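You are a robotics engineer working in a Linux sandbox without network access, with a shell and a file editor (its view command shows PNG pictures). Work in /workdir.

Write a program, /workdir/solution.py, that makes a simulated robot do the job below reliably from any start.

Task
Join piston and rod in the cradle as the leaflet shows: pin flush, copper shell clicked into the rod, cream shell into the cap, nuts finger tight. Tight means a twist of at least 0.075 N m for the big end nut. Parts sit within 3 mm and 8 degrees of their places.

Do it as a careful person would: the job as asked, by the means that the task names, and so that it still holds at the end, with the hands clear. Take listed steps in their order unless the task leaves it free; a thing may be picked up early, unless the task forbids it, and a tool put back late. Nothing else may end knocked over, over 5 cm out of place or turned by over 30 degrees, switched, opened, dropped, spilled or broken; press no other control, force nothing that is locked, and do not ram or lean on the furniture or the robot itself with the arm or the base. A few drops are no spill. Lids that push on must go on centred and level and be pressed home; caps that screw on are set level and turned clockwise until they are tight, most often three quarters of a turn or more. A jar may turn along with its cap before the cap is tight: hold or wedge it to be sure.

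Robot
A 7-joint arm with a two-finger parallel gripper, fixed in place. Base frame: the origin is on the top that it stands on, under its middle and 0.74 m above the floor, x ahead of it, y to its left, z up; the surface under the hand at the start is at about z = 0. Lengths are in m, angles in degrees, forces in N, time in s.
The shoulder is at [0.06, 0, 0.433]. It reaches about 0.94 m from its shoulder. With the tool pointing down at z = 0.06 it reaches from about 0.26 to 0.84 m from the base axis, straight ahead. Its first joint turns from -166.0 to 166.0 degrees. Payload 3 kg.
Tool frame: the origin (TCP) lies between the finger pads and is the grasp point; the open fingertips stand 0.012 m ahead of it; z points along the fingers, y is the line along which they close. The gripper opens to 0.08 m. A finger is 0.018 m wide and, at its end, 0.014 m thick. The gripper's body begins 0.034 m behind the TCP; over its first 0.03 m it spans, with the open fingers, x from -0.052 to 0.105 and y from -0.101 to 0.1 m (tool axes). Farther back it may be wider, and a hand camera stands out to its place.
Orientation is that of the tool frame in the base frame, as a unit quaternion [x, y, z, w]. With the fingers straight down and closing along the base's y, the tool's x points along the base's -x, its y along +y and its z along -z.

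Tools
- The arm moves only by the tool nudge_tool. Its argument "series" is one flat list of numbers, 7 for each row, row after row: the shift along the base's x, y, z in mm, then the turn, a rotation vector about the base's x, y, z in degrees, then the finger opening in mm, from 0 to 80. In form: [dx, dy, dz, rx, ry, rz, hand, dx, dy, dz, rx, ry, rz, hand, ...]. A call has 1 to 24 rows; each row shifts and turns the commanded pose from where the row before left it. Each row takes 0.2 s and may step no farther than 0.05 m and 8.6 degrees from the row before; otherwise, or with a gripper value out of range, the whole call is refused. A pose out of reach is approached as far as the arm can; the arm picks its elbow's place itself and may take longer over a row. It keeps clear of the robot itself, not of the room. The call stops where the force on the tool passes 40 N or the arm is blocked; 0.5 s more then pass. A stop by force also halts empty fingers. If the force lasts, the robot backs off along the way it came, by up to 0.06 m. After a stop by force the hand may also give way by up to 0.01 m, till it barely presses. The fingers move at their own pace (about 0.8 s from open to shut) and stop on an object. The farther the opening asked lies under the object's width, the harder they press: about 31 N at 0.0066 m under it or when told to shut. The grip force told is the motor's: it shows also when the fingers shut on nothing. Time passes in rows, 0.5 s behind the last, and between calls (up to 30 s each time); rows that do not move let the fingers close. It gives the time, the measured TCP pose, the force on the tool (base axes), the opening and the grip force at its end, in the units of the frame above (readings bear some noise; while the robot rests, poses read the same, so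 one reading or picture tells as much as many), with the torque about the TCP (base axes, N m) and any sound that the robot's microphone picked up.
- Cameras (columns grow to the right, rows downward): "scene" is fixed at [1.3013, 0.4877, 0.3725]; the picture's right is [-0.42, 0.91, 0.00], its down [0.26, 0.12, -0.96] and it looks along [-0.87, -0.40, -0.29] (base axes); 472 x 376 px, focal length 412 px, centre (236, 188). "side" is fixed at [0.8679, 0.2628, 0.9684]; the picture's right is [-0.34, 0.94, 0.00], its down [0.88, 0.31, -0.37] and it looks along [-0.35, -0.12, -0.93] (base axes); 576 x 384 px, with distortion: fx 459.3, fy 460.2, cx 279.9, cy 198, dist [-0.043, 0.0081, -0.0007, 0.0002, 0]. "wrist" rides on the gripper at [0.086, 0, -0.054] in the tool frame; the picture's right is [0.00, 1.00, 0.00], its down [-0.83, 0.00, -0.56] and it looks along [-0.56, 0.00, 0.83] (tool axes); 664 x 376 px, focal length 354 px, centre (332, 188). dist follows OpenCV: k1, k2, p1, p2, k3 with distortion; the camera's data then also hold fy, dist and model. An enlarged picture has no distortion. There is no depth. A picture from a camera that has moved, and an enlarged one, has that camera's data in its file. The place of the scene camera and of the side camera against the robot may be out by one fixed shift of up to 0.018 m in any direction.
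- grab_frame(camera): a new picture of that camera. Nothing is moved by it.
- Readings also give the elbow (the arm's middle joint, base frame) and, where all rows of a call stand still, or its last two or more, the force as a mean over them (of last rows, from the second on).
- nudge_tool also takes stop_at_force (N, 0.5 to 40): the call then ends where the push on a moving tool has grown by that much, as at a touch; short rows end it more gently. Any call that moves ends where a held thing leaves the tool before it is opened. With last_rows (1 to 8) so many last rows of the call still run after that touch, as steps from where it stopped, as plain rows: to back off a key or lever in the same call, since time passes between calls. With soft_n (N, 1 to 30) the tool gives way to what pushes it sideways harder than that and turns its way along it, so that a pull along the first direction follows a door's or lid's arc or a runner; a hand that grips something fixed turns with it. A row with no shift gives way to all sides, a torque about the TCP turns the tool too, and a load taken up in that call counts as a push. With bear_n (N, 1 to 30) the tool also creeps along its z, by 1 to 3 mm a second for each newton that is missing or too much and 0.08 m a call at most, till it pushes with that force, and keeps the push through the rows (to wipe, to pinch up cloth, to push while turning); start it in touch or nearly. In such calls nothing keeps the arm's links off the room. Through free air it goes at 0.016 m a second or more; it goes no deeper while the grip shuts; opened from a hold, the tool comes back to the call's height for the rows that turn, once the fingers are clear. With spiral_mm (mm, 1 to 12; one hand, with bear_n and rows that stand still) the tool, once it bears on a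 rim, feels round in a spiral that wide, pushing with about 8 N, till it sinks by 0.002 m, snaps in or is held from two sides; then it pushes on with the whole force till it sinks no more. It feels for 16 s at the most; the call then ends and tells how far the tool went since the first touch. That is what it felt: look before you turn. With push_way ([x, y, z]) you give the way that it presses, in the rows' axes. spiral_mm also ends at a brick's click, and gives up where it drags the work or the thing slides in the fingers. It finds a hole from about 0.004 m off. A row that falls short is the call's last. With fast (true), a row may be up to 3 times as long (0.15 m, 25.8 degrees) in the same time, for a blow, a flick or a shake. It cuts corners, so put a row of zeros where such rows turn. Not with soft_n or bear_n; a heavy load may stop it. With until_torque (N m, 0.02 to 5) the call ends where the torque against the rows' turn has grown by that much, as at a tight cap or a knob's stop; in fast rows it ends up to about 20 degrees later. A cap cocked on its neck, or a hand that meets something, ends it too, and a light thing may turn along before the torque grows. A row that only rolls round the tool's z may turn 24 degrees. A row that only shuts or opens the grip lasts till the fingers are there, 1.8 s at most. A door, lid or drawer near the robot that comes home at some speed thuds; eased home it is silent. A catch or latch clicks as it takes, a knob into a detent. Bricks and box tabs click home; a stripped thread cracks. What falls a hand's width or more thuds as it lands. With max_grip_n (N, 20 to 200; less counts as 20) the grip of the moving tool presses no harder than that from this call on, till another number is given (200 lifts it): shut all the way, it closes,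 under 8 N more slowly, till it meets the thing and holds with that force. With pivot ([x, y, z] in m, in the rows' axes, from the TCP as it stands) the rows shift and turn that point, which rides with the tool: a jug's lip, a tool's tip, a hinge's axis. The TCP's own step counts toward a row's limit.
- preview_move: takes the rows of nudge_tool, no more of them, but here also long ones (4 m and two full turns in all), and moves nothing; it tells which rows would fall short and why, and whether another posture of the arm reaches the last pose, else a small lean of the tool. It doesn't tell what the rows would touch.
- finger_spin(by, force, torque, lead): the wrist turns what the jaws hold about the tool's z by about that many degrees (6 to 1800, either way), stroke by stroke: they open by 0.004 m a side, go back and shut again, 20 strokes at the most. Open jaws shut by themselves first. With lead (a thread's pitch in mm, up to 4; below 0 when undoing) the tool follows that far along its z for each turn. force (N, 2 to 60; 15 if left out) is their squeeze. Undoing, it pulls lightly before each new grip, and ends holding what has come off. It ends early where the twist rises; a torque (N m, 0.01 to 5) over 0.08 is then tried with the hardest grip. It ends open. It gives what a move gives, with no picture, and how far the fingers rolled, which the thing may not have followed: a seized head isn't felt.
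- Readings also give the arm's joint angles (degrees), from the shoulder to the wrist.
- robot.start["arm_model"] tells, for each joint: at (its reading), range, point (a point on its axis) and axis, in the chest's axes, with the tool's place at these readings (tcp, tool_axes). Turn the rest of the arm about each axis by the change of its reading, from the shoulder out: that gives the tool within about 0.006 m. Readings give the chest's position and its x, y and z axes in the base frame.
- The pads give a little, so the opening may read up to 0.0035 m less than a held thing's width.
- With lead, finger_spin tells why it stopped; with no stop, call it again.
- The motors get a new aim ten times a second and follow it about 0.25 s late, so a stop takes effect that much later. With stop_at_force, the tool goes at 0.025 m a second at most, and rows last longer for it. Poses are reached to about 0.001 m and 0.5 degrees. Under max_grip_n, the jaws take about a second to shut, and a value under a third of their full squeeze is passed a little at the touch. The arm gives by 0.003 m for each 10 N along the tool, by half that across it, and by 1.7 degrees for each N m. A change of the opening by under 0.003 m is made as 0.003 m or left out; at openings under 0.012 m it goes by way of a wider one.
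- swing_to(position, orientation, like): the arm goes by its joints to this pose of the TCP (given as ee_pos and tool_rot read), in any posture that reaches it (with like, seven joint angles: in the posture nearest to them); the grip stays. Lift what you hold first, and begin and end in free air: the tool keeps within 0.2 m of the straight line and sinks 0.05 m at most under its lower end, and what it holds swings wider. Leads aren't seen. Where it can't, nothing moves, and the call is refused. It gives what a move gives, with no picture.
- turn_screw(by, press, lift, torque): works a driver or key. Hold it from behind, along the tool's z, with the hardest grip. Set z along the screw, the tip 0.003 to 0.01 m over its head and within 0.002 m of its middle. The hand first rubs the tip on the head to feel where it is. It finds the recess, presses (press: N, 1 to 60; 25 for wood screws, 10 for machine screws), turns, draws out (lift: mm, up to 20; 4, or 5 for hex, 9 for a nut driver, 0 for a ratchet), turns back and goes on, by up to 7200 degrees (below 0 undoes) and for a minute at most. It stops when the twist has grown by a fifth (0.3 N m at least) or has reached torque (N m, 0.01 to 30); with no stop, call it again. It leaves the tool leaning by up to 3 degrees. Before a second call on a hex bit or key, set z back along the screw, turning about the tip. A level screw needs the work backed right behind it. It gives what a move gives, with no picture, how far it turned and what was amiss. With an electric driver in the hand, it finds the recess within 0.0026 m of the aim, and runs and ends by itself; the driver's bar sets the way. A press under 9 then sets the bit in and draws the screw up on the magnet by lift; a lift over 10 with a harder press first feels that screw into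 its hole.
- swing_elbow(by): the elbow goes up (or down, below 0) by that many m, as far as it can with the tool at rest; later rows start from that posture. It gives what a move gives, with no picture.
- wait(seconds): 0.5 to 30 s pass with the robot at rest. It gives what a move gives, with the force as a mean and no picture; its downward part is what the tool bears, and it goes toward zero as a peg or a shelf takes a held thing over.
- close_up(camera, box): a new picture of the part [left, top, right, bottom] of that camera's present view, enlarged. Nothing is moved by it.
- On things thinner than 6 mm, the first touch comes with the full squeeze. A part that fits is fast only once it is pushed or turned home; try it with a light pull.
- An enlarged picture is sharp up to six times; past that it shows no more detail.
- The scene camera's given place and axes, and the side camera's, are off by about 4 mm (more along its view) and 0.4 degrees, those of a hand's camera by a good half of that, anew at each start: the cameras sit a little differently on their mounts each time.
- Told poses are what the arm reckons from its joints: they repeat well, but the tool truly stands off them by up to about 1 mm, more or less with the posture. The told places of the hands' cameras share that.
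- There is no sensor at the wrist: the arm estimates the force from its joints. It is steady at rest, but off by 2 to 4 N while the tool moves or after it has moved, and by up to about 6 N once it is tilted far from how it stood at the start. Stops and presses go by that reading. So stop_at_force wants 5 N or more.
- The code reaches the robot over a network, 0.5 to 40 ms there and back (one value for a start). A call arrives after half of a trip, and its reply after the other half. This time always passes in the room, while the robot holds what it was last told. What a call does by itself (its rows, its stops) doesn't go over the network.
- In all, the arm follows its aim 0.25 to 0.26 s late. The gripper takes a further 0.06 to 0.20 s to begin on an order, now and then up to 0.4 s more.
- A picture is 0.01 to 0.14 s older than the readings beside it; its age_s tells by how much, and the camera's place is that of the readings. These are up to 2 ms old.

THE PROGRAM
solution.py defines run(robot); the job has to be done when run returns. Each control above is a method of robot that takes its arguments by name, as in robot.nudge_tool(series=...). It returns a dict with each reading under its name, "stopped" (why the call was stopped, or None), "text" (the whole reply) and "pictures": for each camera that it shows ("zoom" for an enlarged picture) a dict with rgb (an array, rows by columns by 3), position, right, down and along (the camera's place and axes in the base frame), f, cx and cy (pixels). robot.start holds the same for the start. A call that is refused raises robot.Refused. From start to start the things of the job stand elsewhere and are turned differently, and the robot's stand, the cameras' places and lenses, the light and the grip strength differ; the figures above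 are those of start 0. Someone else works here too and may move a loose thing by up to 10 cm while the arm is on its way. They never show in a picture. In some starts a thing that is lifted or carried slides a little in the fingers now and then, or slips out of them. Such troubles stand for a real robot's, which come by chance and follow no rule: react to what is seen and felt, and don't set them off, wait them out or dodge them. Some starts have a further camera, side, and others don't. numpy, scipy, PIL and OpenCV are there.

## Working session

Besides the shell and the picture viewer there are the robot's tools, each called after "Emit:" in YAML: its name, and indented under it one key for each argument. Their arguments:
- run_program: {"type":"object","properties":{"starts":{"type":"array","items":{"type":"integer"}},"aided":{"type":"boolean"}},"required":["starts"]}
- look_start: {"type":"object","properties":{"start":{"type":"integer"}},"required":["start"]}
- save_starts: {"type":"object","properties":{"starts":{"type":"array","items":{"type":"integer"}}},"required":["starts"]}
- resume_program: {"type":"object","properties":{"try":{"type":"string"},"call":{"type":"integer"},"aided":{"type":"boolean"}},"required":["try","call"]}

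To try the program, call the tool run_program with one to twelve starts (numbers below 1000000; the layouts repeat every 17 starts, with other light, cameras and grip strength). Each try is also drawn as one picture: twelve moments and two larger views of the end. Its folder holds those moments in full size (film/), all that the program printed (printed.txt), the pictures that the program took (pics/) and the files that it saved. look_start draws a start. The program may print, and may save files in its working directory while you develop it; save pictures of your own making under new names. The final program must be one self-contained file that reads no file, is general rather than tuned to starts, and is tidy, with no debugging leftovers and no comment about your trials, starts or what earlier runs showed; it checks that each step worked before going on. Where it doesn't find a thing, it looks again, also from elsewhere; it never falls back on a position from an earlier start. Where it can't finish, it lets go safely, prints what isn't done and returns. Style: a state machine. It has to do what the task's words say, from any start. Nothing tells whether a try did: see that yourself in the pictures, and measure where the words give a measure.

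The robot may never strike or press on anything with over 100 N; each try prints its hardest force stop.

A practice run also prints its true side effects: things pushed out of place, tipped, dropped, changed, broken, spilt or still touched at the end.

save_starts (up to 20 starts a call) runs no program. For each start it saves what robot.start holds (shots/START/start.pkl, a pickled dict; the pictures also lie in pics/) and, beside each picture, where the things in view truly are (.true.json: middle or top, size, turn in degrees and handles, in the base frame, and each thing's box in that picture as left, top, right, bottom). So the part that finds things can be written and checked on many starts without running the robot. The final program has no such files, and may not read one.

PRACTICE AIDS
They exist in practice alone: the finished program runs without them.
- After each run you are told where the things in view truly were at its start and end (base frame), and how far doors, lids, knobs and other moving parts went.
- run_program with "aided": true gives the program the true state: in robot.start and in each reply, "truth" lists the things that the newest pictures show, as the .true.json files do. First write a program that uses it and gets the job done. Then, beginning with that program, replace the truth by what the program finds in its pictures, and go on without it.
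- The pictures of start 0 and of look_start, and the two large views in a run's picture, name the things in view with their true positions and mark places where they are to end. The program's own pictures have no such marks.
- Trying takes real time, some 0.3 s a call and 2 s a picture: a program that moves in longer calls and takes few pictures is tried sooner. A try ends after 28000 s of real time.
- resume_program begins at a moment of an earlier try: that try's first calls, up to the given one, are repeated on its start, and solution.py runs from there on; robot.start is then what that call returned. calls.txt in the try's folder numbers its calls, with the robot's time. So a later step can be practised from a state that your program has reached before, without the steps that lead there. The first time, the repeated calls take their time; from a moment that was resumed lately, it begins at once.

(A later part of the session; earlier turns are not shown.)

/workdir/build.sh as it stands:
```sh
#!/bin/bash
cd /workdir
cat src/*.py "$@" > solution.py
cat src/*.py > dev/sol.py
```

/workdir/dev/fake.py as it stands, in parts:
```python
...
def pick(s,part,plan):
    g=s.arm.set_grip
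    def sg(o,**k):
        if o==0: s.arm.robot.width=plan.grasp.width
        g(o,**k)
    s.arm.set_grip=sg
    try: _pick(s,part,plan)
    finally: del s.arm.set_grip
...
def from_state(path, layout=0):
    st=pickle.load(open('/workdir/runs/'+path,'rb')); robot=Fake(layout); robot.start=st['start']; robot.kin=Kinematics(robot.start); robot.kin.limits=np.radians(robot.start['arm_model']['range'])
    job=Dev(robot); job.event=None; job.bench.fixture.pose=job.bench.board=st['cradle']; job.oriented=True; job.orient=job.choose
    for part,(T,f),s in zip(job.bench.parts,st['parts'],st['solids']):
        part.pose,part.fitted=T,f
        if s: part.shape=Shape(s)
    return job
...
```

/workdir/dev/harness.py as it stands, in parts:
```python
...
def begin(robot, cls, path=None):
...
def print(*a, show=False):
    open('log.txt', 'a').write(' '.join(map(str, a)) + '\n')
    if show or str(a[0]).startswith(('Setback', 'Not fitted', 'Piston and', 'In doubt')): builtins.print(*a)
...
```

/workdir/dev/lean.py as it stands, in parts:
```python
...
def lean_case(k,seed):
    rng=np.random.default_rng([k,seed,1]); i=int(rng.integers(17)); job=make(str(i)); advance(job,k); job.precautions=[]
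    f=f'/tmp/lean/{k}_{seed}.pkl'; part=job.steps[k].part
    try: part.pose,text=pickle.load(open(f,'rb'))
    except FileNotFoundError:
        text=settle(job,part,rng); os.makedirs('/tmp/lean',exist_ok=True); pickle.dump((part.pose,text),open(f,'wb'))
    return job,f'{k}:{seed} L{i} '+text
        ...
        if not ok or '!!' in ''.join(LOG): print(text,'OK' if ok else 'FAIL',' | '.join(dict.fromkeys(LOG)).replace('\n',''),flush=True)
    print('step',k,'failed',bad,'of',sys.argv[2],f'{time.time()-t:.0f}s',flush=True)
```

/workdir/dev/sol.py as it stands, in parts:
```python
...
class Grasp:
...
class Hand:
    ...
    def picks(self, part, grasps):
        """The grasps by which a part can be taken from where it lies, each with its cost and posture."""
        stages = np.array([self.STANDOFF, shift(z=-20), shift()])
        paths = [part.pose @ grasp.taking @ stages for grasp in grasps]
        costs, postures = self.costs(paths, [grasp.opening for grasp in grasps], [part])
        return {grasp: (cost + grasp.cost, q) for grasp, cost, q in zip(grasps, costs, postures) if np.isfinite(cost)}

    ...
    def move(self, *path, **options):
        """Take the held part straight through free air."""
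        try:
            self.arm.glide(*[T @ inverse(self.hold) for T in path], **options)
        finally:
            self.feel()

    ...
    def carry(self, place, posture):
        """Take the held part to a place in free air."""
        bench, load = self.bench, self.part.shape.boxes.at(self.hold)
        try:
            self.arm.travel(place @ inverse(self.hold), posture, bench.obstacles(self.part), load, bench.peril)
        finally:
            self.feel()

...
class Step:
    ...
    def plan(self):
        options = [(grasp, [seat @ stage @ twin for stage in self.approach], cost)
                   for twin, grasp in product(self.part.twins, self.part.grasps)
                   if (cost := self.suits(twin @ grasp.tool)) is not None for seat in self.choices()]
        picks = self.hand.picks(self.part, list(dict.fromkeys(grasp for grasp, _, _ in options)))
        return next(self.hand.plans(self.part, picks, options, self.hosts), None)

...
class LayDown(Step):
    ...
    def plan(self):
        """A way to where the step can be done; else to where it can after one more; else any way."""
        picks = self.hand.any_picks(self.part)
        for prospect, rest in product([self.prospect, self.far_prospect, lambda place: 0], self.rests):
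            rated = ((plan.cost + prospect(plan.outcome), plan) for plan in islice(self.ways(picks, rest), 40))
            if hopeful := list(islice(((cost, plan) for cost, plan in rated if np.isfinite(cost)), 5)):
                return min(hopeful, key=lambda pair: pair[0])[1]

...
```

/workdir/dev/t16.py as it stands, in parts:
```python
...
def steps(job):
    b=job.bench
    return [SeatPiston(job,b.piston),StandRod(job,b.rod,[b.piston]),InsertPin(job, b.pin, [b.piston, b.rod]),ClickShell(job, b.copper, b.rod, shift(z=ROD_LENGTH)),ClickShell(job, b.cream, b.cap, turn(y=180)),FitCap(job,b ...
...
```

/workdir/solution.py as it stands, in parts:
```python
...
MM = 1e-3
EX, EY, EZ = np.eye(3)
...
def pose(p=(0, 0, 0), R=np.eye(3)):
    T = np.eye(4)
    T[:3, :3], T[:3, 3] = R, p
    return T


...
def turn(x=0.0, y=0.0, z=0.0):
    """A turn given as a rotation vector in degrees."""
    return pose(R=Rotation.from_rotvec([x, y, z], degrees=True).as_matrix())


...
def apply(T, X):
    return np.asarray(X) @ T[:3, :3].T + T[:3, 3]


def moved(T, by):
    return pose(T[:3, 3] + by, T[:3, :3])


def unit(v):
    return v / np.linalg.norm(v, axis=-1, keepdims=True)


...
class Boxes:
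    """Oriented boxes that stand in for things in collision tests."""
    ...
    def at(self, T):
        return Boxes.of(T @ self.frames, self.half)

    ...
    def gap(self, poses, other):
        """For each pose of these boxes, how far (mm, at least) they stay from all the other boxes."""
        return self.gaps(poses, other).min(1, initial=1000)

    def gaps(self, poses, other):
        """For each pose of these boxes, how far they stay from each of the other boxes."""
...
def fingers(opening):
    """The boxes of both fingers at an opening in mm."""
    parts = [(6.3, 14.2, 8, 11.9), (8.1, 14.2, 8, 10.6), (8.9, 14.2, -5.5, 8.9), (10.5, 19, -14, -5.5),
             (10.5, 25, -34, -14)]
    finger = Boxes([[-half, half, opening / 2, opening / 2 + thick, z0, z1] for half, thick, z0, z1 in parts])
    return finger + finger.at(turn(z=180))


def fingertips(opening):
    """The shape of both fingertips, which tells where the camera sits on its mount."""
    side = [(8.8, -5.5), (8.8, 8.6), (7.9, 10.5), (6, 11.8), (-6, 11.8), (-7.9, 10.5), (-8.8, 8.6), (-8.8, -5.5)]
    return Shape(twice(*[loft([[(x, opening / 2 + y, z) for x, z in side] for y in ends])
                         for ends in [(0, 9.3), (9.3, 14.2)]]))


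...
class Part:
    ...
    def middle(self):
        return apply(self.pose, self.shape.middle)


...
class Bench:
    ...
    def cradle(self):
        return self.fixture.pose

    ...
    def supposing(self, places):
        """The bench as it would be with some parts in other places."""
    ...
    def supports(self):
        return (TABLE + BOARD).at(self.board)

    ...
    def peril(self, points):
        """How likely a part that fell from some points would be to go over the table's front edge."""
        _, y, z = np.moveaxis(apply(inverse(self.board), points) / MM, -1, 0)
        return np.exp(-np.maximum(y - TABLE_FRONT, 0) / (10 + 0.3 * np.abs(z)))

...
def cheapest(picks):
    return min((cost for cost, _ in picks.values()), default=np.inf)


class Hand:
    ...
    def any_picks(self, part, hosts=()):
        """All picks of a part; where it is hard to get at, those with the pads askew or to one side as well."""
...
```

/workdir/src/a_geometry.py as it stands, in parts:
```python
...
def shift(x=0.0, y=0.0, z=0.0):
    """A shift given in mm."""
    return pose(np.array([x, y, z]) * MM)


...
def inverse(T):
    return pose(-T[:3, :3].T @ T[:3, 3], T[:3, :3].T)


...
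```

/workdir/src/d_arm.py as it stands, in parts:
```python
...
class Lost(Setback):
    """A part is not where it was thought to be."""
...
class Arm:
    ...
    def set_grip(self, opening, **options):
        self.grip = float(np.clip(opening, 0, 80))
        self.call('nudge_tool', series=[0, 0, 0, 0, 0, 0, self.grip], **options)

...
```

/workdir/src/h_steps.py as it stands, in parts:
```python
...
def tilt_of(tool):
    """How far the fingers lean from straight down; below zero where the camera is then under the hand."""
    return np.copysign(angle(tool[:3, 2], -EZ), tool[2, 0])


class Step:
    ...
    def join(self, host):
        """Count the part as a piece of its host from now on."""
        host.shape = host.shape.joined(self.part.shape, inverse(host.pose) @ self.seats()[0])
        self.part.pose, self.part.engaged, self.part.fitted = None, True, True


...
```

```bash
cd /workdir && sed -i 's/self.part.pose, self.part.engaged, self.part.fitted = None, True, True/self.part.pose, self.part.fitted = None, True/' src/h_steps.py && ./build.sh && cp dev/final_045.py solution.py && rm -rf dev/src_048 && cp -r src dev/src_048 && cd dev && cat > t_sweep.py <<'EOF'
from lean import *
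def slides(self, part, count=24):
    body, things, slides = part.shape.boxes, self.things(part), []
    around = self.supports() + things
    least = np.minimum(body.gaps(part.pose, around), 1) - 1.5
    for heading, length in product(range(0, 360, 15), (0.02, 0.04, 0.06)):
        way = apply(turn(z=heading), length * EX)
        places, end = [moved(part.pose, share * way) for share in np.linspace(0.1, 1, 10)], part.middle + way
        if (body.gaps(places, around) > least).all():
            low, high = body.gap(places[-1], things)[0], Boxes([[-1, 1, -1, 1, 40, 90]]).gap(pose(end), things)[0]
            cost = 4 * np.exp(-low / 15) + 12 * np.exp(-high / 60) + 40 * self.peril(end)
            slides.append((cost + ((np.hypot(end[0] - 0.06, end[1]) - 0.48) / 0.2) ** 2, way))
    return sorted(slides, key=lambda slide: slide[0])[:count]
def sweeps(self, part):
    paths, costs, body, ways = [], [], part.shape.boxes.at(part.pose), []
    for (cost, way), heading, tilt in product(slides(self.bench, part, 72), range(0, 360, 20), (-30, -15, 0, 20, 40, 55)):
        tool = pose(part.middle) @ turn(z=heading) @ turn(y=180 + tilt)
        tool = moved(tool, EZ * (part.middle[2] - 3 * MM - apply(tool, TIPS)[:, 2].min()))
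        behind = [moved(tool, -unit(way) * back * MM) for back in range(12, 90, 3)]
        start = behind[np.argmax(F.gap(behind, body) > 2)]
        paths.append([start @ self.STANDOFF, start, moved(start, way / 2), moved(start, way)]); costs.append(cost); ways.append(way)
    if not paths: return []
    c = self.costs(paths, [0] * len(paths), [part])[0] + costs
    return [(c[k], ways[k], paths[k]) for k in np.argsort(c) if np.isfinite(c[k])]
TIPS = fingertips(0).corners; F = fingers(0)
def report(job, part, text):
    t = time.time(); b = job.bench; S = sweeps(job.hand, part); out = []
    seen = set()
    for c, way, path in S:
        if way.tobytes() in seen: continue
        seen.add(way.tobytes())
        if len(seen) > 3: break
        with b.supposing({part: moved(part.pose, way)}): p = cheapest(job.hand.any_picks(part))
        out.append(f'{c:.1f} {(b.cradle[:3,:3].T @ way / MM)[:2].round()} tilt {tilt_of(path[1]):.0f} -> pick {p:.1f}')
    print(text, len(slides(b, part, 99)), 'slides', len(S), 'sweeps', out, f'{time.time()-t:.0f}s', flush=True)
for a in sys.argv[1:]:
    if '/' in a:
        f, k = a.split(':'); job = from_state(f); report(job, job.bench.parts[int(k)], a)
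    else:
        k, seed = map(int, a.split(':')); job, text = lean_case(k, seed); report(job, job.steps[k].part, text)
EOF
(timeout 560 python3 t_sweep.py 1:2 1:13 1:21 1:26 5:9 > /tmp/s1.txt 2>&1 &); timeout 560 python3 t_sweep.py 2:15 6:7 6:22 048_start7/state_1217.pkl:7 048_start13/state_752.pkl:1; sleep 20; cat /tmp/s1.txt
```

```text
2:15 L9 lean pin [41. 31. 32.] up[-0.  -0.7  0.7] 16 slides 0 sweeps [] 2s
6:7 L16 lean first nut [33. 58. 31.] up[-1.  0. -0.] 36 slides 0 sweeps [] 5s
6:22 L14 lean first nut [23. 49. 31.] up[-0.  0.  1.] 27 slides 0 sweeps [] 4s
048_start7/state_1217.pkl:7 36 slides 0 sweeps [] 5s
048_start13/state_752.pkl:1 6 slides 43 sweeps ['18.0 [60. -0.] tilt -15 -> pick inf', '18.2 [40. -0.] tilt -15 -> pick inf', '18.2 [20. -0.] tilt 40 -> pick inf'] 10s
1:2 L10 lean rod [-10. 130.  22.] up[-1.   0.3  0.1] 8 slides 0 sweeps [] 2s
1:13 L7 lean rod [-49.  84.  36.] up[-1.  -0.   0.2] 13 slides 29 sweeps ['11.6 [14. 14.] tilt 55 -> pick inf', '12.5 [19.  5.] tilt 20 -> pick inf', '14.6 [17. 10.] tilt -30 -> pick inf'] 14s
1:21 L5 lean rod [73. -6. 35.] up[ 1. -0.  0.] 6 slides 91 sweeps ['9.6 [14. 14.] tilt 40 -> pick 7.0', '9.9 [28. 28.] tilt 40 -> pick 1.4', '9.9 [42. 43.] tilt 40 -> pick 0.2'] 7s
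1:26 L16 lean rod [-72.  40.  39.] up[ 1.  -0.   0.1] 49 slides 159 sweeps ['10.6 [-30. -52.] tilt -15 -> pick 2.6', '10.7 [-42. -42.] tilt 20 -> pick 2.0', '10.8 [-20. -35.] tilt -15 -> pick 2.8'] 10s
5:9 L8 lean cap [-53.  13.  39.] up[-0. -0.  1.] 22 slides 10 sweeps ['14.4 [ -0. -20.] tilt -30 -> pick 2.6', '14.8 [ -0. -40.] tilt -30 -> pick 2.7', '16.2 [ -0. -60.] tilt -30 -> pick 1.3'] 5s
```

```bash
cd /workdir/dev && cat > t_tight.py <<'EOF'
from lean import *
class Tight(Grasp):
    @property
    def opening(self): return max(Grasp.opening.fget(self) - 6, 0) if self.width < 65 else Grasp.opening.fget(self)
def report(job, part, text):
    t = time.time(); h = job.hand; out = []
    gs = part.grasps + part.other_grasps
    for name, (*skew, aside) in dict(plain=(0,0,0,0), x10=(10,0,0,0), z16=(0,0,16,0), a5=(0,0,0,5), z32=(0,0,32,0), x20=(20,0,0,0), a8=(0,0,0,8), x10a=(10,0,0,5), z16a=(0,0,16,5), z16b=(0,0,-16,5)).items():
        n = []
        for cls in (Grasp, Tight):
            odd = [cls(g.tool @ shift(x=side * aside), g.width, g.cost, side * np.array(skew)) for g, side in product(gs, (1, -1)) if g.width < 65 or name == 'plain']
            n.append(len(h.picks(part, odd)))
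        if any(n): out.append(f'{name} {n}')
    print(text, *out, f'{time.time()-t:.0f}s', flush=True)
for a in sys.argv[1:]:
    if '/' in a:
        f, k = a.split(':'); job = from_state(f); report(job, job.bench.parts[int(k)], a)
    else:
        k, seed = map(int, a.split(':')); job, text = lean_case(k, seed); report(job, job.steps[k].part, text)
EOF
(timeout 560 python3 t_tight.py 1:2 1:13 1:21 1:26 5:9 > /tmp/s1.txt 2>&1 &); timeout 560 python3 t_tight.py 2:15 6:7 6:22 048_start7/state_1217.pkl:7 048_start13/state_752.pkl:1; sleep 20; cat /tmp/s1.txt
```

```text
2:15 L9 lean pin [41. 31. 32.] up[-0.  -0.7  0.7] 17s
6:7 L16 lean first nut [33. 58. 31.] up[-1.  0. -0.] a5 [0, 1] a8 [0, 1] x10a [0, 2] 33s
6:22 L14 lean first nut [23. 49. 31.] up[-0.  0.  1.] 34s
048_start7/state_1217.pkl:7 36s
048_start13/state_752.pkl:1 6s
1:2 L10 lean rod [-10. 130.  22.] up[-1.   0.3  0.1] 8s
1:13 L7 lean rod [-49.  84.  36.] up[-1.  -0.   0.2] 7s
1:21 L5 lean rod [73. -6. 35.] up[ 1. -0.  0.] 10s
1:26 L16 lean rod [-72.  40.  39.] up[ 1.  -0.   0.1] x20 [4, 4] 9s
5:9 L8 lean cap [-53.  13.  39.] up[-0. -0.  1.] 11s
```

```bash
cd /workdir && cat > dev/r_drop.py <<'EOF'

# practice: let parts go on purpose over the cradle and recover
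MAX_SETBACKS = 30
class Dropper(Dev):
    PATIENCE = 14
    def fetch(self):
        task = self.task; key = ('drops', task.part.name)
        if isinstance(task, LayDown) or self.rounds[key] >= DROPS.get(task.part.name, 0): return super().fetch()
        self.rounds[key] += 1
        self.hand.pick(task.part, self.plan); self.hand.carry(self.plan.path[0], self.plan.place_posture)
        rng = np.random.default_rng([int(self.bench.board[1, 3] * 1e4) % 1000, self.arm.robot.n])
        aside = np.r_[rng.uniform(-12, 12, 2), 0] * MM
        if task.part.name == 'cap' and self.rounds[key] == 1: aside = self.bench.cradle[:3, :3] @ [0, -0.085, 0.02]
        self.hand.move(moved(self.plan.path[0], aside))
        self.arm.set_grip(80); self.hand.part = None
        raise Lost(task.part, 'was let go for practice')
    def trace_fall(self):
        part = self.fall[0]; r = super().trace_fall()
        if part.pose is not None: print('perched', part.name, self.arm.robot.n, (apply(inverse(self.bench.cradle), part.middle) / MM).round(), part.pose[2, :3], show=True)
        return r
DROPS = {'piston': 1, 'rod': 1, 'cap': 2, 'copper shell': 1, 'cream shell': 1, 'second nut': 1}
def run(robot):
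    try: begin(robot, Dropper).run()
    except Exception: print(traceback.format_exc(), show=True)
EOF
./build.sh && cd dev && (timeout 500 python3 fake.py 3 8 > /tmp/f1.txt 2>&1 &) && timeout 500 python3 fake.py 5 14 && sleep 15 && cat /tmp/f1.txt && cd .. && ./build.sh dev/harness.py dev/r_drop.py; df -h /workdir | tail -1
```

```text
5 OK 76s swings 337 | Sea:pis c3.4 | Sta:rod c4.0 | Ins:pin c3.3 | Lay:cop c4.9 | Cli:cop c2.3 | Lay:cre c4.0 | Cli:cre c1.7 | Lay:cap c5.7 | Fit:cap c1.5 | Run:fir c4.8 | Run:sec c2.5
14 OK 74s swings 294 | Sea:pis c2.5 | Sta:rod c4.0 | Ins:pin c4.5 | Lay:cop c4.7 | Cli:cop c2.0 | Lay:cap c5.3 | Cli:cre c0.9 | Lay:cap c6.9 | Fit:cap c2.0 | Run:fir c2.0 | Lay:sec c4.3 | Run:sec c2.1
3 OK 100s swings 383 | Sea:pis c3.0 | Sta:rod c4.0 | Ins:pin c4.3 | Lay:cop c3.6 | Cli:cop c2.3 | Lay:cap c3.4 | Cli:cre c0.8 | Lay:cap c4.3 | Fit:cap c2.2 | Lay:fir c3.2 6s | Run:fir c2.3 | Lay:sec c3.5 10s | Lay:sec c5.2 | Run:sec c2.3
/dev/vda        252G   14G   68G  17% /
```

Emit:
run_program:
  starts: [1,3,4,5,6,8,9,10]

```text
start 1: the program ran to its end; ended at 3155 s after 2122 calls; force stops 0; side effects: none; picture: runs/049_start1/film.png
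truly, at the start (base frame, m): slipper piston middle [0.181, 0.305, 0.036], turned -27.0 degrees; forged rod middle [0.273, 0.139, 0.022], turned -54.0 degrees; bright piston pin middle [0.499, 0.52, 0.02], turned -43.0 degrees; big end cap middle [0.457, 0.483, 0.027], turned 38.0 degrees; copper rod shell middle [0.562, 0.307, 0.011], turned 152.0 degrees; cream cap shell middle [0.426, 0.438, 0.023], turned 79.0 degrees; big end nut middle [0.489, 0.346, 0.019], turned 69.0 degrees; big end nut middle [0.715, 0.483, 0.007], turned -142.0 degrees; piston cradle middle [0.343, 0.35, 0.089], turned 45.0 degrees; piston job board middle [0.357, 0.336, 0.012], turned 45.0 degrees; piston leaflet middle [0.192, 0.617, 0.133], turned 56.0 degrees
truly, at the end (base frame, m): slipper piston middle [0.343, 0.349, 0.069], turned -148.0 degrees; forged rod middle [0.343, 0.35, 0.132], turned -148.0 degrees; bright piston pin middle [0.342, 0.349, 0.071], turned 122.0 degrees; big end cap middle [0.343, 0.352, 0.191], turned 32.0 degrees; copper rod shell middle [0.343, 0.351, 0.165], turned 33.0 degrees; cream cap shell middle [0.343, 0.352, 0.186], turned 33.0 degrees; big end nut middle [0.326, 0.376, 0.202], turned -11.0 degrees; big end nut middle [0.715, 0.483, 0.007], turned -142.0 degrees; piston cradle middle [0.343, 0.35, 0.089], turned 45.0 degrees
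Setback: the piston was let go for practice.
perched piston 166 [ -2. -28.  78.] [ 0. -0.  1.]
Setback: the rod was let go for practice.
Setback: the copper shell was let go for practice.
perched copper shell 560 [ -9.  13. 166.] [0.3  0.01 0.95]
Setback: the fingers did not get the copper shell.
Setback: the copper shell was taken for the other shell.
Setback: the cream shell was let go for practice.
perched cream shell 912 [180.  12.  31.] [-0.   -0.01  1.  ]
Setback: the fingers did not get the cream shell.
Setback: the fingers did not get the cream shell.
Setback: the cap was let go for practice.
Setback: the cap was let go for practice.
Setback: the first nut is not on its stud.
Setback: the first nut is nowhere to be seen.
Setback: the first nut is not on its stud.
Setback: the first nut is nowhere to be seen.
Setback: the first nut is not on its stud.
Setback: the first nut is nowhere to be seen.
Not fitted: first nut, second nut.

start 3: the program ran to its end; ended at 2442 s after 1785 calls; force stops 0; side effects: wr cap on the floor; wr lower on the floor; picture: runs/049_start3/film.png
truly, at the start (base frame, m): slipper piston middle [0.219, 0.31, 0.036], turned 179.0 degrees; forged rod middle [0.345, 0.241, 0.022], turned -9.0 degrees; bright piston pin middle [0.235, 0.67, 0.02], turned 2.0 degrees; big end cap middle [0.434, 0.58, 0.017], turned -51.0 degrees; copper rod shell middle [0.149, 0.565, 0.023], turned 1.0 degrees; cream cap shell middle [0.349, 0.599, 0.023], turned 28.0 degrees; big end nut middle [0.217, 0.57, 0.019], turned 40.0 degrees; big end nut middle [0.435, 0.432, 0.007], turned 175.0 degrees; piston cradle middle [0.245, 0.44, 0.089], turned 90.0 degrees; piston job board middle [0.265, 0.44, 0.012], turned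 90.0 degrees
truly, at the end (base frame, m): slipper piston middle [0.245, 0.44, 0.07], turned 90.0 degrees; forged rod middle [0.237, 0.44, 0.132], turned 89.0 degrees; bright piston pin middle [0.235, 0.532, 0.028], turned 169.0 degrees; big end cap middle [0.636, 0.615, -0.73], turned -77.0 degrees; copper rod shell middle [0.234, 0.44, 0.165], turned -91.0 degrees; cream cap shell middle [0.64, 0.614, -0.73], turned 62.0 degrees; big end nut middle [0.217, 0.57, 0.019], turned 40.0 degrees; big end nut middle [0.435, 0.432, 0.007], turned 175.0 degrees; piston cradle middle [0.245, 0.44, 0.089], turned 90.0 degrees
Setback: the piston was let go for practice.
Setback: the rod was let go for practice.
Setback: the piston does not sit squarely in the cup.
Setback: the copper shell was let go for practice.
perched copper shell 745 [ -0.  13. 164.] [0.   0.03 1.  ]
Setback: the cream shell was let go for practice.
perched cream shell 878 [-169. -132.   36.] [0.   0.78 0.62]
Setback: the cap has slipped out of the fingers.
Setback: the cap was let go for practice.
Setback: the cap is nowhere to be seen.
Setback: the cap is not in its place.
Setback: the cap is nowhere to be seen.
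Setback: the cap is not in its place.
Setback: the cap is nowhere to be seen.
Not fitted: cap, first nut, second nut.

start 4: the program ran to its end; ended at 1618 s after 1084 calls; force stops 1, the hardest at 40 N; side effects: none; picture: runs/049_start4/film.png
truly, at the start (base frame, m): slipper piston middle [0.262, 0.134, 0.036], turned 45.0 degrees; forged rod middle [0.344, 0.068, 0.022], turned -52.0 degrees; bright piston pin middle [0.569, 0.449, 0.02], turned -42.0 degrees; big end cap middle [0.445, 0.419, 0.027], turned -160.0 degrees; copper rod shell middle [0.591, 0.276, 0.023], turned -63.0 degrees; cream cap shell middle [0.465, 0.108, 0.023], turned 58.0 degrees; big end nut middle [0.57, 0.155, 0.007], turned 156.0 degrees; big end nut middle [0.515, 0.418, 0.019], turned -18.0 degrees; piston cradle middle [0.414, 0.279, 0.089], turned 45.0 degrees; piston job board middle [0.428, 0.265, 0.012], turned 45.0 degrees
truly, at the end (base frame, m): slipper piston middle [0.441, 0.252, 0.077], turned 45.0 degrees; forged rod middle [0.419, 0.273, 0.132], turned -135.0 degrees; bright piston pin middle [0.439, 0.25, 0.079], turned -45.0 degrees; big end cap middle [0.445, 0.419, 0.027], turned -160.0 degrees; copper rod shell middle [0.41, 0.283, 0.164], turned 45.0 degrees; cream cap shell middle [0.465, 0.108, 0.023], turned 58.0 degrees; big end nut middle [0.57, 0.155, 0.007], turned 156.0 degrees; big end nut middle [0.515, 0.418, 0.019], turned -18.0 degrees; piston cradle middle [0.414, 0.279, 0.089], turned 45.0 degrees
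Setback: the piston was let go for practice.
Setback: the fingers did not get the piston.
Setback: the rod was let go for practice.
Setback: the copper shell was let go for practice.
perched copper shell 601 [  0.  11. 166.] [-0.    0.02  1.  ]
Setback: the copper shell has been moved.
Setback: the copper shell is nowhere to be seen.
Setback: the copper shell lies askew.
Setback: the arm was held up: the force on the tool passed its limit at 40 N (the readings are from after the stop); the commanded pose is now the measured one.
Setback: the rod is not where it was left.
Setback: the rod is not where it was left.
Setback: the rod is not where it was left.
Setback: the rod is not where it was left.
Setback: the rod is not where it was left.
Setback: the rod is not where it was left.
Setback: the rod is not where it was left.
Setback: the rod is not where it was left.
Setback: the rod is not where it was left.
Setback: the rod is not where it was left.
Setback: the rod is not where it was left.
Not fitted: copper shell, cream shell, cap, first nut, second nut.

start 5: the program ran to its end; ended at 4125 s after 2421 calls; force stops 0; side effects: none; picture: runs/049_start5/film.png
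truly, at the start (base frame, m): slipper piston middle [0.283, 0.06, 0.036], turned 4.0 degrees; forged rod middle [0.241, -0.095, 0.022], turned -99.0 degrees; bright piston pin middle [0.67, 0.015, 0.02], turned -88.0 degrees; big end cap middle [0.511, -0.122, 0.027], turned -46.0 degrees; copper rod shell middle [0.324, -0.187, 0.01], turned -85.0 degrees; cream cap shell middle [0.591, -0.175, 0.017], turned -153.0 degrees; big end nut middle [0.781, 0.124, 0.007], turned 92.0 degrees; big end nut middle [0.455, -0.196, 0.007], turned -152.0 degrees; piston cradle middle [0.44, 0.005, 0.089], turned 0.0 degrees; piston job board middle [0.44, -0.015, 0.012], turned 0.0 degrees; piston leaflet middle [0.347, 0.318, 0.133], turned -7.0 degrees
truly, at the end (base frame, m): slipper piston middle [0.44, 0.004, 0.069], turned 0.0 degrees; forged rod middle [0.44, 0.012, 0.132], turned 179.0 degrees; bright piston pin middle [0.439, 0.004, 0.071], turned 90.0 degrees; big end cap middle [0.44, 0.02, 0.19], turned -1.0 degrees; copper rod shell middle [0.44, 0.016, 0.164], turned 179.0 degrees; cream cap shell middle [0.44, 0.02, 0.186], turned 178.0 degrees; big end nut middle [0.44, 0.05, 0.198], turned 13.0 degrees; big end nut middle [0.439, -0.008, 0.205], turned -108.0 degrees; piston cradle middle [0.44, 0.005, 0.089], turned 0.0 degrees
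Setback: the piston was let go for practice.
perched piston 159 [ -8. -27.  78.] [0. 0. 1.]
Setback: the rod was let go for practice.
Setback: the copper shell was let go for practice.
Setback: the cream shell was let go for practice.
perched cream shell 993 [  75. -134.   32.] [ 0.   -0.06  1.  ]
Setback: the fingers did not get the cream shell.
Setback: the cap was let go for practice.
Setback: the cap was let go for practice.
Setback: the arm cannot get to a place to look from.
Setback: the arm finds no way to its goal.
Setback: the arm finds no way to its goal.
Setback: the arm finds no way to its goal.
Setback: the arm finds no way to its goal.
Setback: the arm finds no way to its goal.
Setback: the arm finds no way to its goal.
Setback: the second nut was let go for practice.
Piston and rod are joined.

start 6: the program ran to its end; ended at 1287 s after 921 calls; force stops 0; side effects: none; picture: runs/049_start6/film.png
truly, at the start (base frame, m): slipper piston middle [0.562, 0.227, 0.036], turned -59.0 degrees; forged rod middle [0.344, 0.068, 0.022], turned -57.0 degrees; bright piston pin middle [0.569, 0.449, 0.02], turned -43.0 degrees; big end cap middle [0.285, 0.197, 0.027], turned -54.0 degrees; copper rod shell middle [0.688, 0.283, 0.011], turned 37.0 degrees; cream cap shell middle [0.731, 0.339, 0.011], turned 138.0 degrees; big end nut middle [0.545, 0.378, 0.019], turned 32.0 degrees; big end nut middle [0.495, 0.419, 0.019], turned 106.0 degrees; piston cradle middle [0.414, 0.279, 0.089], turned 45.0 degrees; piston job board middle [0.428, 0.265, 0.012], turned 45.0 degrees
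truly, at the end (base frame, m): slipper piston middle [0.491, 0.28, 0.054], turned -73.0 degrees; forged rod middle [0.5, 0.22, 0.035], turned -74.0 degrees; bright piston pin middle [0.491, 0.278, 0.052], turned -96.0 degrees; big end cap middle [0.285, 0.197, 0.027], turned -54.0 degrees; copper rod shell middle [0.605, 0.315, 0.023], turned 60.0 degrees; cream cap shell middle [0.731, 0.339, 0.011], turned 138.0 degrees; big end nut middle [0.545, 0.378, 0.019], turned 32.0 degrees; big end nut middle [0.495, 0.419, 0.019], turned 106.0 degrees; piston cradle middle [0.414, 0.279, 0.089], turned 45.0 degrees
Setback: the piston was let go for practice.
Setback: the piston has slipped out of the fingers.
Setback: the piston has slipped out of the fingers.
Setback: the rod has slipped out of the fingers.
Setback: the rod has slipped out of the fingers.
Setback: the pin has slipped out of the fingers.
Setback: the copper shell was let go for practice.
perched copper shell 740 [ -2.  12. 168.] [-0.    0.05  1.  ]
Setback: the rod is not where it was left.
Setback: the rod is not where it was left.
Setback: the rod is not where it was left.
Setback: the rod is not where it was left.
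Setback: the rod is not where it was left.
Setback: the rod is not where it was left.
Setback: the rod is not where it was left.
Setback: the rod is not where it was left.
Setback: the rod is not where it was left.
Setback: the rod is not where it was left.
Setback: the rod is not where it was left.
Setback: the rod is not where it was left.
Not fitted: copper shell, cream shell, cap, first nut, second nut.

start 8: the program ran to its end; ended at 1283 s after 906 calls; force stops 0; side effects: none; picture: runs/049_start8/film.png
truly, at the start (base frame, m): slipper piston middle [0.262, 0.134, 0.036], turned 45.0 degrees; forged rod middle [0.344, 0.068, 0.022], turned -51.0 degrees; bright piston pin middle [0.569, 0.449, 0.02], turned -44.0 degrees; big end cap middle [0.54, 0.143, 0.021], turned 66.0 degrees; copper rod shell middle [0.76, 0.427, 0.011], turned 96.0 degrees; cream cap shell middle [0.59, 0.301, 0.023], turned 152.0 degrees; big end nut middle [0.501, 0.343, 0.019], turned -121.0 degrees; big end nut middle [0.36, 0.369, 0.019], turned 117.0 degrees; piston leaflet middle [0.18, 0.498, 0.133], turned 50.0 degrees
truly, at the end (base frame, m): slipper piston middle [0.457, 0.315, 0.077], turned 16.0 degrees; forged rod middle [0.513, 0.322, 0.049], turned 12.0 degrees; bright piston pin middle [0.455, 0.316, 0.071], turned -146.0 degrees; big end cap middle [0.54, 0.142, 0.021], turned 66.0 degrees; copper rod shell middle [0.378, 0.06, 0.023], turned -90.0 degrees; cream cap shell middle [0.593, 0.301, 0.023], turned 154.0 degrees; big end nut middle [0.501, 0.343, 0.019], turned -121.0 degrees; big end nut middle [0.463, 0.428, 0.019], turned 62.0 degrees; piston cradle middle [0.413, 0.28, 0.089], turned 45.0 degrees
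Setback: the piston was let go for practice.
Setback: the rod was let go for practice.
Setback: the copper shell was let go for practice.
perched copper shell 726 [ -0.  20. 168.] [-0.    0.73  0.68]
Setback: the rod is not where it was left.
Setback: the rod is not where it was left.
Setback: the rod is not where it was left.
Setback: the rod is not where it was left.
Setback: the rod is not where it was left.
Setback: the rod is not where it was left.
Setback: the rod is not where it was left.
Setback: the rod is not where it was left.
Setback: the rod is not where it was left.
Setback: the rod is not where it was left.
Setback: the rod is not where it was left.
Setback: the rod is not where it was left.
Not fitted: copper shell, cream shell, cap, first nut, second nut.

start 9: the program ran to its end; ended at 1530 s after 1043 calls; force stops 4, the hardest at 43 N; side effects: none; picture: runs/049_start9/film.png
truly, at the start (base frame, m): slipper piston middle [0.505, 0.039, 0.032], turned -63.0 degrees; forged rod middle [0.344, -0.002, 0.022], turned -72.0 degrees; bright piston pin middle [0.569, 0.379, 0.02], turned -43.0 degrees; big end cap middle [0.568, 0.129, 0.027], turned 79.0 degrees; copper rod shell middle [0.636, 0.167, 0.012], turned 38.0 degrees; cream cap shell middle [0.506, 0.303, 0.023], turned -33.0 degrees; big end nut middle [0.539, 0.188, 0.019], turned -108.0 degrees; big end nut middle [0.454, 0.325, 0.019], turned 96.0 degrees; piston cradle middle [0.414, 0.209, 0.089], turned 45.0 degrees; piston job board middle [0.428, 0.195, 0.012], turned 45.0 degrees
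truly, at the end (base frame, m): slipper piston middle [0.405, 0.133, 0.054], turned 1.0 degrees; forged rod middle [0.466, 0.132, 0.036], turned 180.0 degrees; bright piston pin middle [0.407, 0.133, 0.052], turned -155.0 degrees; big end cap middle [0.569, 0.129, 0.027], turned 79.0 degrees; copper rod shell middle [0.347, 0.127, 0.023], turned 131.0 degrees; cream cap shell middle [0.506, 0.303, 0.023], turned -33.0 degrees; big end nut middle [0.622, 0.235, 0.019], turned -110.0 degrees; big end nut middle [0.454, 0.325, 0.019], turned 96.0 degrees; piston cradle middle [0.414, 0.209, 0.089], turned 45.0 degrees
Setback: the piston has slipped out of the fingers.
Setback: the rod was let go for practice.
Setback: the piston does not sit squarely in the cup.
Setback: the copper shell was let go for practice.
perched copper shell 612 [  5.  13. 167.] [0.   0.02 1.  ]
Setback: the copper shell has slipped out of the fingers.
Setback: the rod is not where it was left.
Setback: the rod is not where it was left.
Setback: the rod is not where it was left.
Setback: the rod is not where it was left.
Setback: the rod is not where it was left.
Setback: the rod is not where it was left.
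Setback: the rod is not where it was left.
Setback: the rod is not where it was left.
Setback: the rod is not where it was left.
Setback: the rod is not where it was left.
Setback: the rod is not where it was left.
Not fitted: copper shell, cream shell, cap, first nut, second nut.

start 10: the program ran to its end; ended at 2938 s after 1735 calls; force stops 0; side effects: none; picture: runs/049_start10/film.png
truly, at the start (base frame, m): slipper piston middle [0.12, 0.276, 0.036], turned 45.0 degrees; forged rod middle [0.203, 0.21, 0.022], turned -53.0 degrees; bright piston pin middle [0.428, 0.59, 0.02], turned -42.0 degrees; big end cap middle [0.339, 0.564, 0.027], turned 133.0 degrees; copper rod shell middle [0.606, 0.479, 0.011], turned 68.0 degrees; cream cap shell middle [0.42, 0.489, 0.023], turned -61.0 degrees; big end nut middle [0.444, 0.45, 0.019], turned 72.0 degrees; big end nut middle [0.393, 0.337, 0.019], turned 157.0 degrees; piston leaflet middle [0.016, 0.598, 0.133], turned 33.0 degrees; piston cradle middle [0.272, 0.421, 0.089], turned 45.0 degrees; piston job board middle [0.286, 0.407, 0.012], turned 45.0 degrees
truly, at the end (base frame, m): slipper piston middle [0.273, 0.42, 0.069], turned 44.0 degrees; forged rod middle [0.267, 0.425, 0.132], turned -136.0 degrees; bright piston pin middle [0.273, 0.421, 0.071], turned -46.0 degrees; big end cap middle [0.262, 0.431, 0.19], turned -137.0 degrees; copper rod shell middle [0.264, 0.428, 0.164], turned 44.0 degrees; cream cap shell middle [0.262, 0.431, 0.186], turned 44.0 degrees; big end nut middle [0.241, 0.453, 0.198], turned 62.0 degrees; big end nut middle [0.281, 0.411, 0.205], turned -59.0 degrees; piston cradle middle [0.272, 0.421, 0.089], turned 45.0 degrees
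Setback: the piston was let go for practice.
perched piston 188 [-12. -31.  78.] [-0.  0.  1.]
Setback: the rod was let go for practice.
Setback: the piston does not sit squarely in the cup.
Setback: the copper shell was let go for practice.
perched copper shell 560 [  2.  12. 166.] [-0.    0.12  0.99]
Setback: the copper shell is not where it seemed to be.
Setback: the copper shell is nowhere to be seen.
Setback: the cream shell was let go for practice.
perched cream shell 944 [150.  54.  33.] [ 0. -0.  1.]
Setback: the cap was let go for practice.
Setback: the cap was let go for practice.
Setback: the second nut was let go for practice.
Piston and rod are joined.
```

```bash
cd /workdir; ls; ls dev; wc -l src/*.py; md5sum dev/final_045.py solution.py
```

```text
build.sh
dev
pics
runs
shots
solution.py
src
start0
__pycache__
cam4.pkl
drops.py
e1.py
e2.py
e3.py
e4.py
e5.py
ed.py
fake.py
final_042.py
final_045.py
harness.py
lay.py
layout0.pkl
layout13.pkl
layout14.pkl
layout3.pkl
layout5.pkl
layout6.pkl
layout8.pkl
layout9.pkl
lean.py
mem.py
memwatch.sh
mo.py
mont.py
nuts.py
off.py
pfit.py
pic.py
r1.py
r2.py
r3.py
r4.py
r5.py
r6.py
r_corrupt.py
r_drop.py
r_false.py
r_odd.py
r_shove.py
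r_speed.py
rod931.pkl
sol.py
src_031
src_037
src_040
src_043
src_045
src_048
sum.py
sv.py
t1.py
t10.py
t11.py
t12.py
t13.py
t14.py
t15.py
t16.py
t17.py
t18.py
t19.py
t2.py
t20.py
t21.py
t22.py
t23.py
t24.py
t25.py
t3.py
t4.py
t40.py
t41.py
t42.py
t5.py
t6.py
t7.py
t8.py
t9.py
t_820.py
t_931.py
t_case.py
t_follow.py
t_groove.py
t_hit.py
t_lcase.py
t_lining.py
t_lwhy.py
t_meas.py
t_noway.py
t_noway2.py
t_perch.py
t_peril.py
t_pin.py
t_push.py
t_retire.py
t_seat.py
t_sweep.py
t_swhy.py
t_tight.py
t_why.py
vis0.py
   252 src/a_geometry.py
    84 src/b_models.py
   285 src/c_vision.py
   313 src/d_arm.py
   217 src/e_bench.py
   249 src/f_sight.py
   221 src/g_hand.py
   508 src/h_steps.py
   149 src/i_job.py
  2278 total
05b58fa1f055d430440a4e44670f493b  dev/final_045.py
78cb6a13970beec589b44598a4c53d22  solution.py
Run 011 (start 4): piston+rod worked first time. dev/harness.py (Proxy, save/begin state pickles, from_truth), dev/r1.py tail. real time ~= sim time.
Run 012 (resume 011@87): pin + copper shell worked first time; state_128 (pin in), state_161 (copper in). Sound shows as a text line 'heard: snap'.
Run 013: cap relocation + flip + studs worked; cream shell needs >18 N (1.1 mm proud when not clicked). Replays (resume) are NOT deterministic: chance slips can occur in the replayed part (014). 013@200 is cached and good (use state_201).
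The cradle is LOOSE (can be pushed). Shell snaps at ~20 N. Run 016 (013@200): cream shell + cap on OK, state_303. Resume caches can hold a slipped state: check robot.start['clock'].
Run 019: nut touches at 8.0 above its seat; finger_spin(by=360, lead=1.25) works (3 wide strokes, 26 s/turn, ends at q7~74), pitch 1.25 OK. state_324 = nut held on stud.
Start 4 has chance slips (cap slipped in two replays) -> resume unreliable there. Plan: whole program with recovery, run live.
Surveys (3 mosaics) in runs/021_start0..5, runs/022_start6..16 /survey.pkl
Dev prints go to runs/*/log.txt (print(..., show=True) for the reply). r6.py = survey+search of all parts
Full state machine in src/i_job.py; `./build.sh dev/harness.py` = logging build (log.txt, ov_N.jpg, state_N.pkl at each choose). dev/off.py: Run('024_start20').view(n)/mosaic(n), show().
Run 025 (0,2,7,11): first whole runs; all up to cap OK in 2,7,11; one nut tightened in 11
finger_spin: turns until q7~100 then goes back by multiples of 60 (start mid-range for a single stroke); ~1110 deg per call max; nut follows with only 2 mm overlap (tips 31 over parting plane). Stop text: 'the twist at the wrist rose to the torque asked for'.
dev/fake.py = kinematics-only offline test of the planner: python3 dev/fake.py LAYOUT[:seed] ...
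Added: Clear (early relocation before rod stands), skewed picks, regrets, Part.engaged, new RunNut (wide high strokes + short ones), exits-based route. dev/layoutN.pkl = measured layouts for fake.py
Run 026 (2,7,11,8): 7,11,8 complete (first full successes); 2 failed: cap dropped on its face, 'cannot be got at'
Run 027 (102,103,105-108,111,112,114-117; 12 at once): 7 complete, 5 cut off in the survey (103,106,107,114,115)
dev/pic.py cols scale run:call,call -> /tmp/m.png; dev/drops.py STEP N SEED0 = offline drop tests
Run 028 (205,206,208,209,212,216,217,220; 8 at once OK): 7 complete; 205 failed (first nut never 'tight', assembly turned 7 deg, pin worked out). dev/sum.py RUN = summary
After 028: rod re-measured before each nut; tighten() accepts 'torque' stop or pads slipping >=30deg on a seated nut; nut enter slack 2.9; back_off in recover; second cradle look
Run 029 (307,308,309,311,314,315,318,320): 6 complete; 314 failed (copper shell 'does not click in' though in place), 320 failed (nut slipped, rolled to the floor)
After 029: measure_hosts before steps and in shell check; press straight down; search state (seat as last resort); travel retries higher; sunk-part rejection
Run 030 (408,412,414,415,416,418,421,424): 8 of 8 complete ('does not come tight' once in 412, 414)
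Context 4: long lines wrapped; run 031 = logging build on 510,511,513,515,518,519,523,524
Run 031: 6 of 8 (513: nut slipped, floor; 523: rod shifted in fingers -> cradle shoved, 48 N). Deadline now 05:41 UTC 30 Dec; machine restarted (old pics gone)
```

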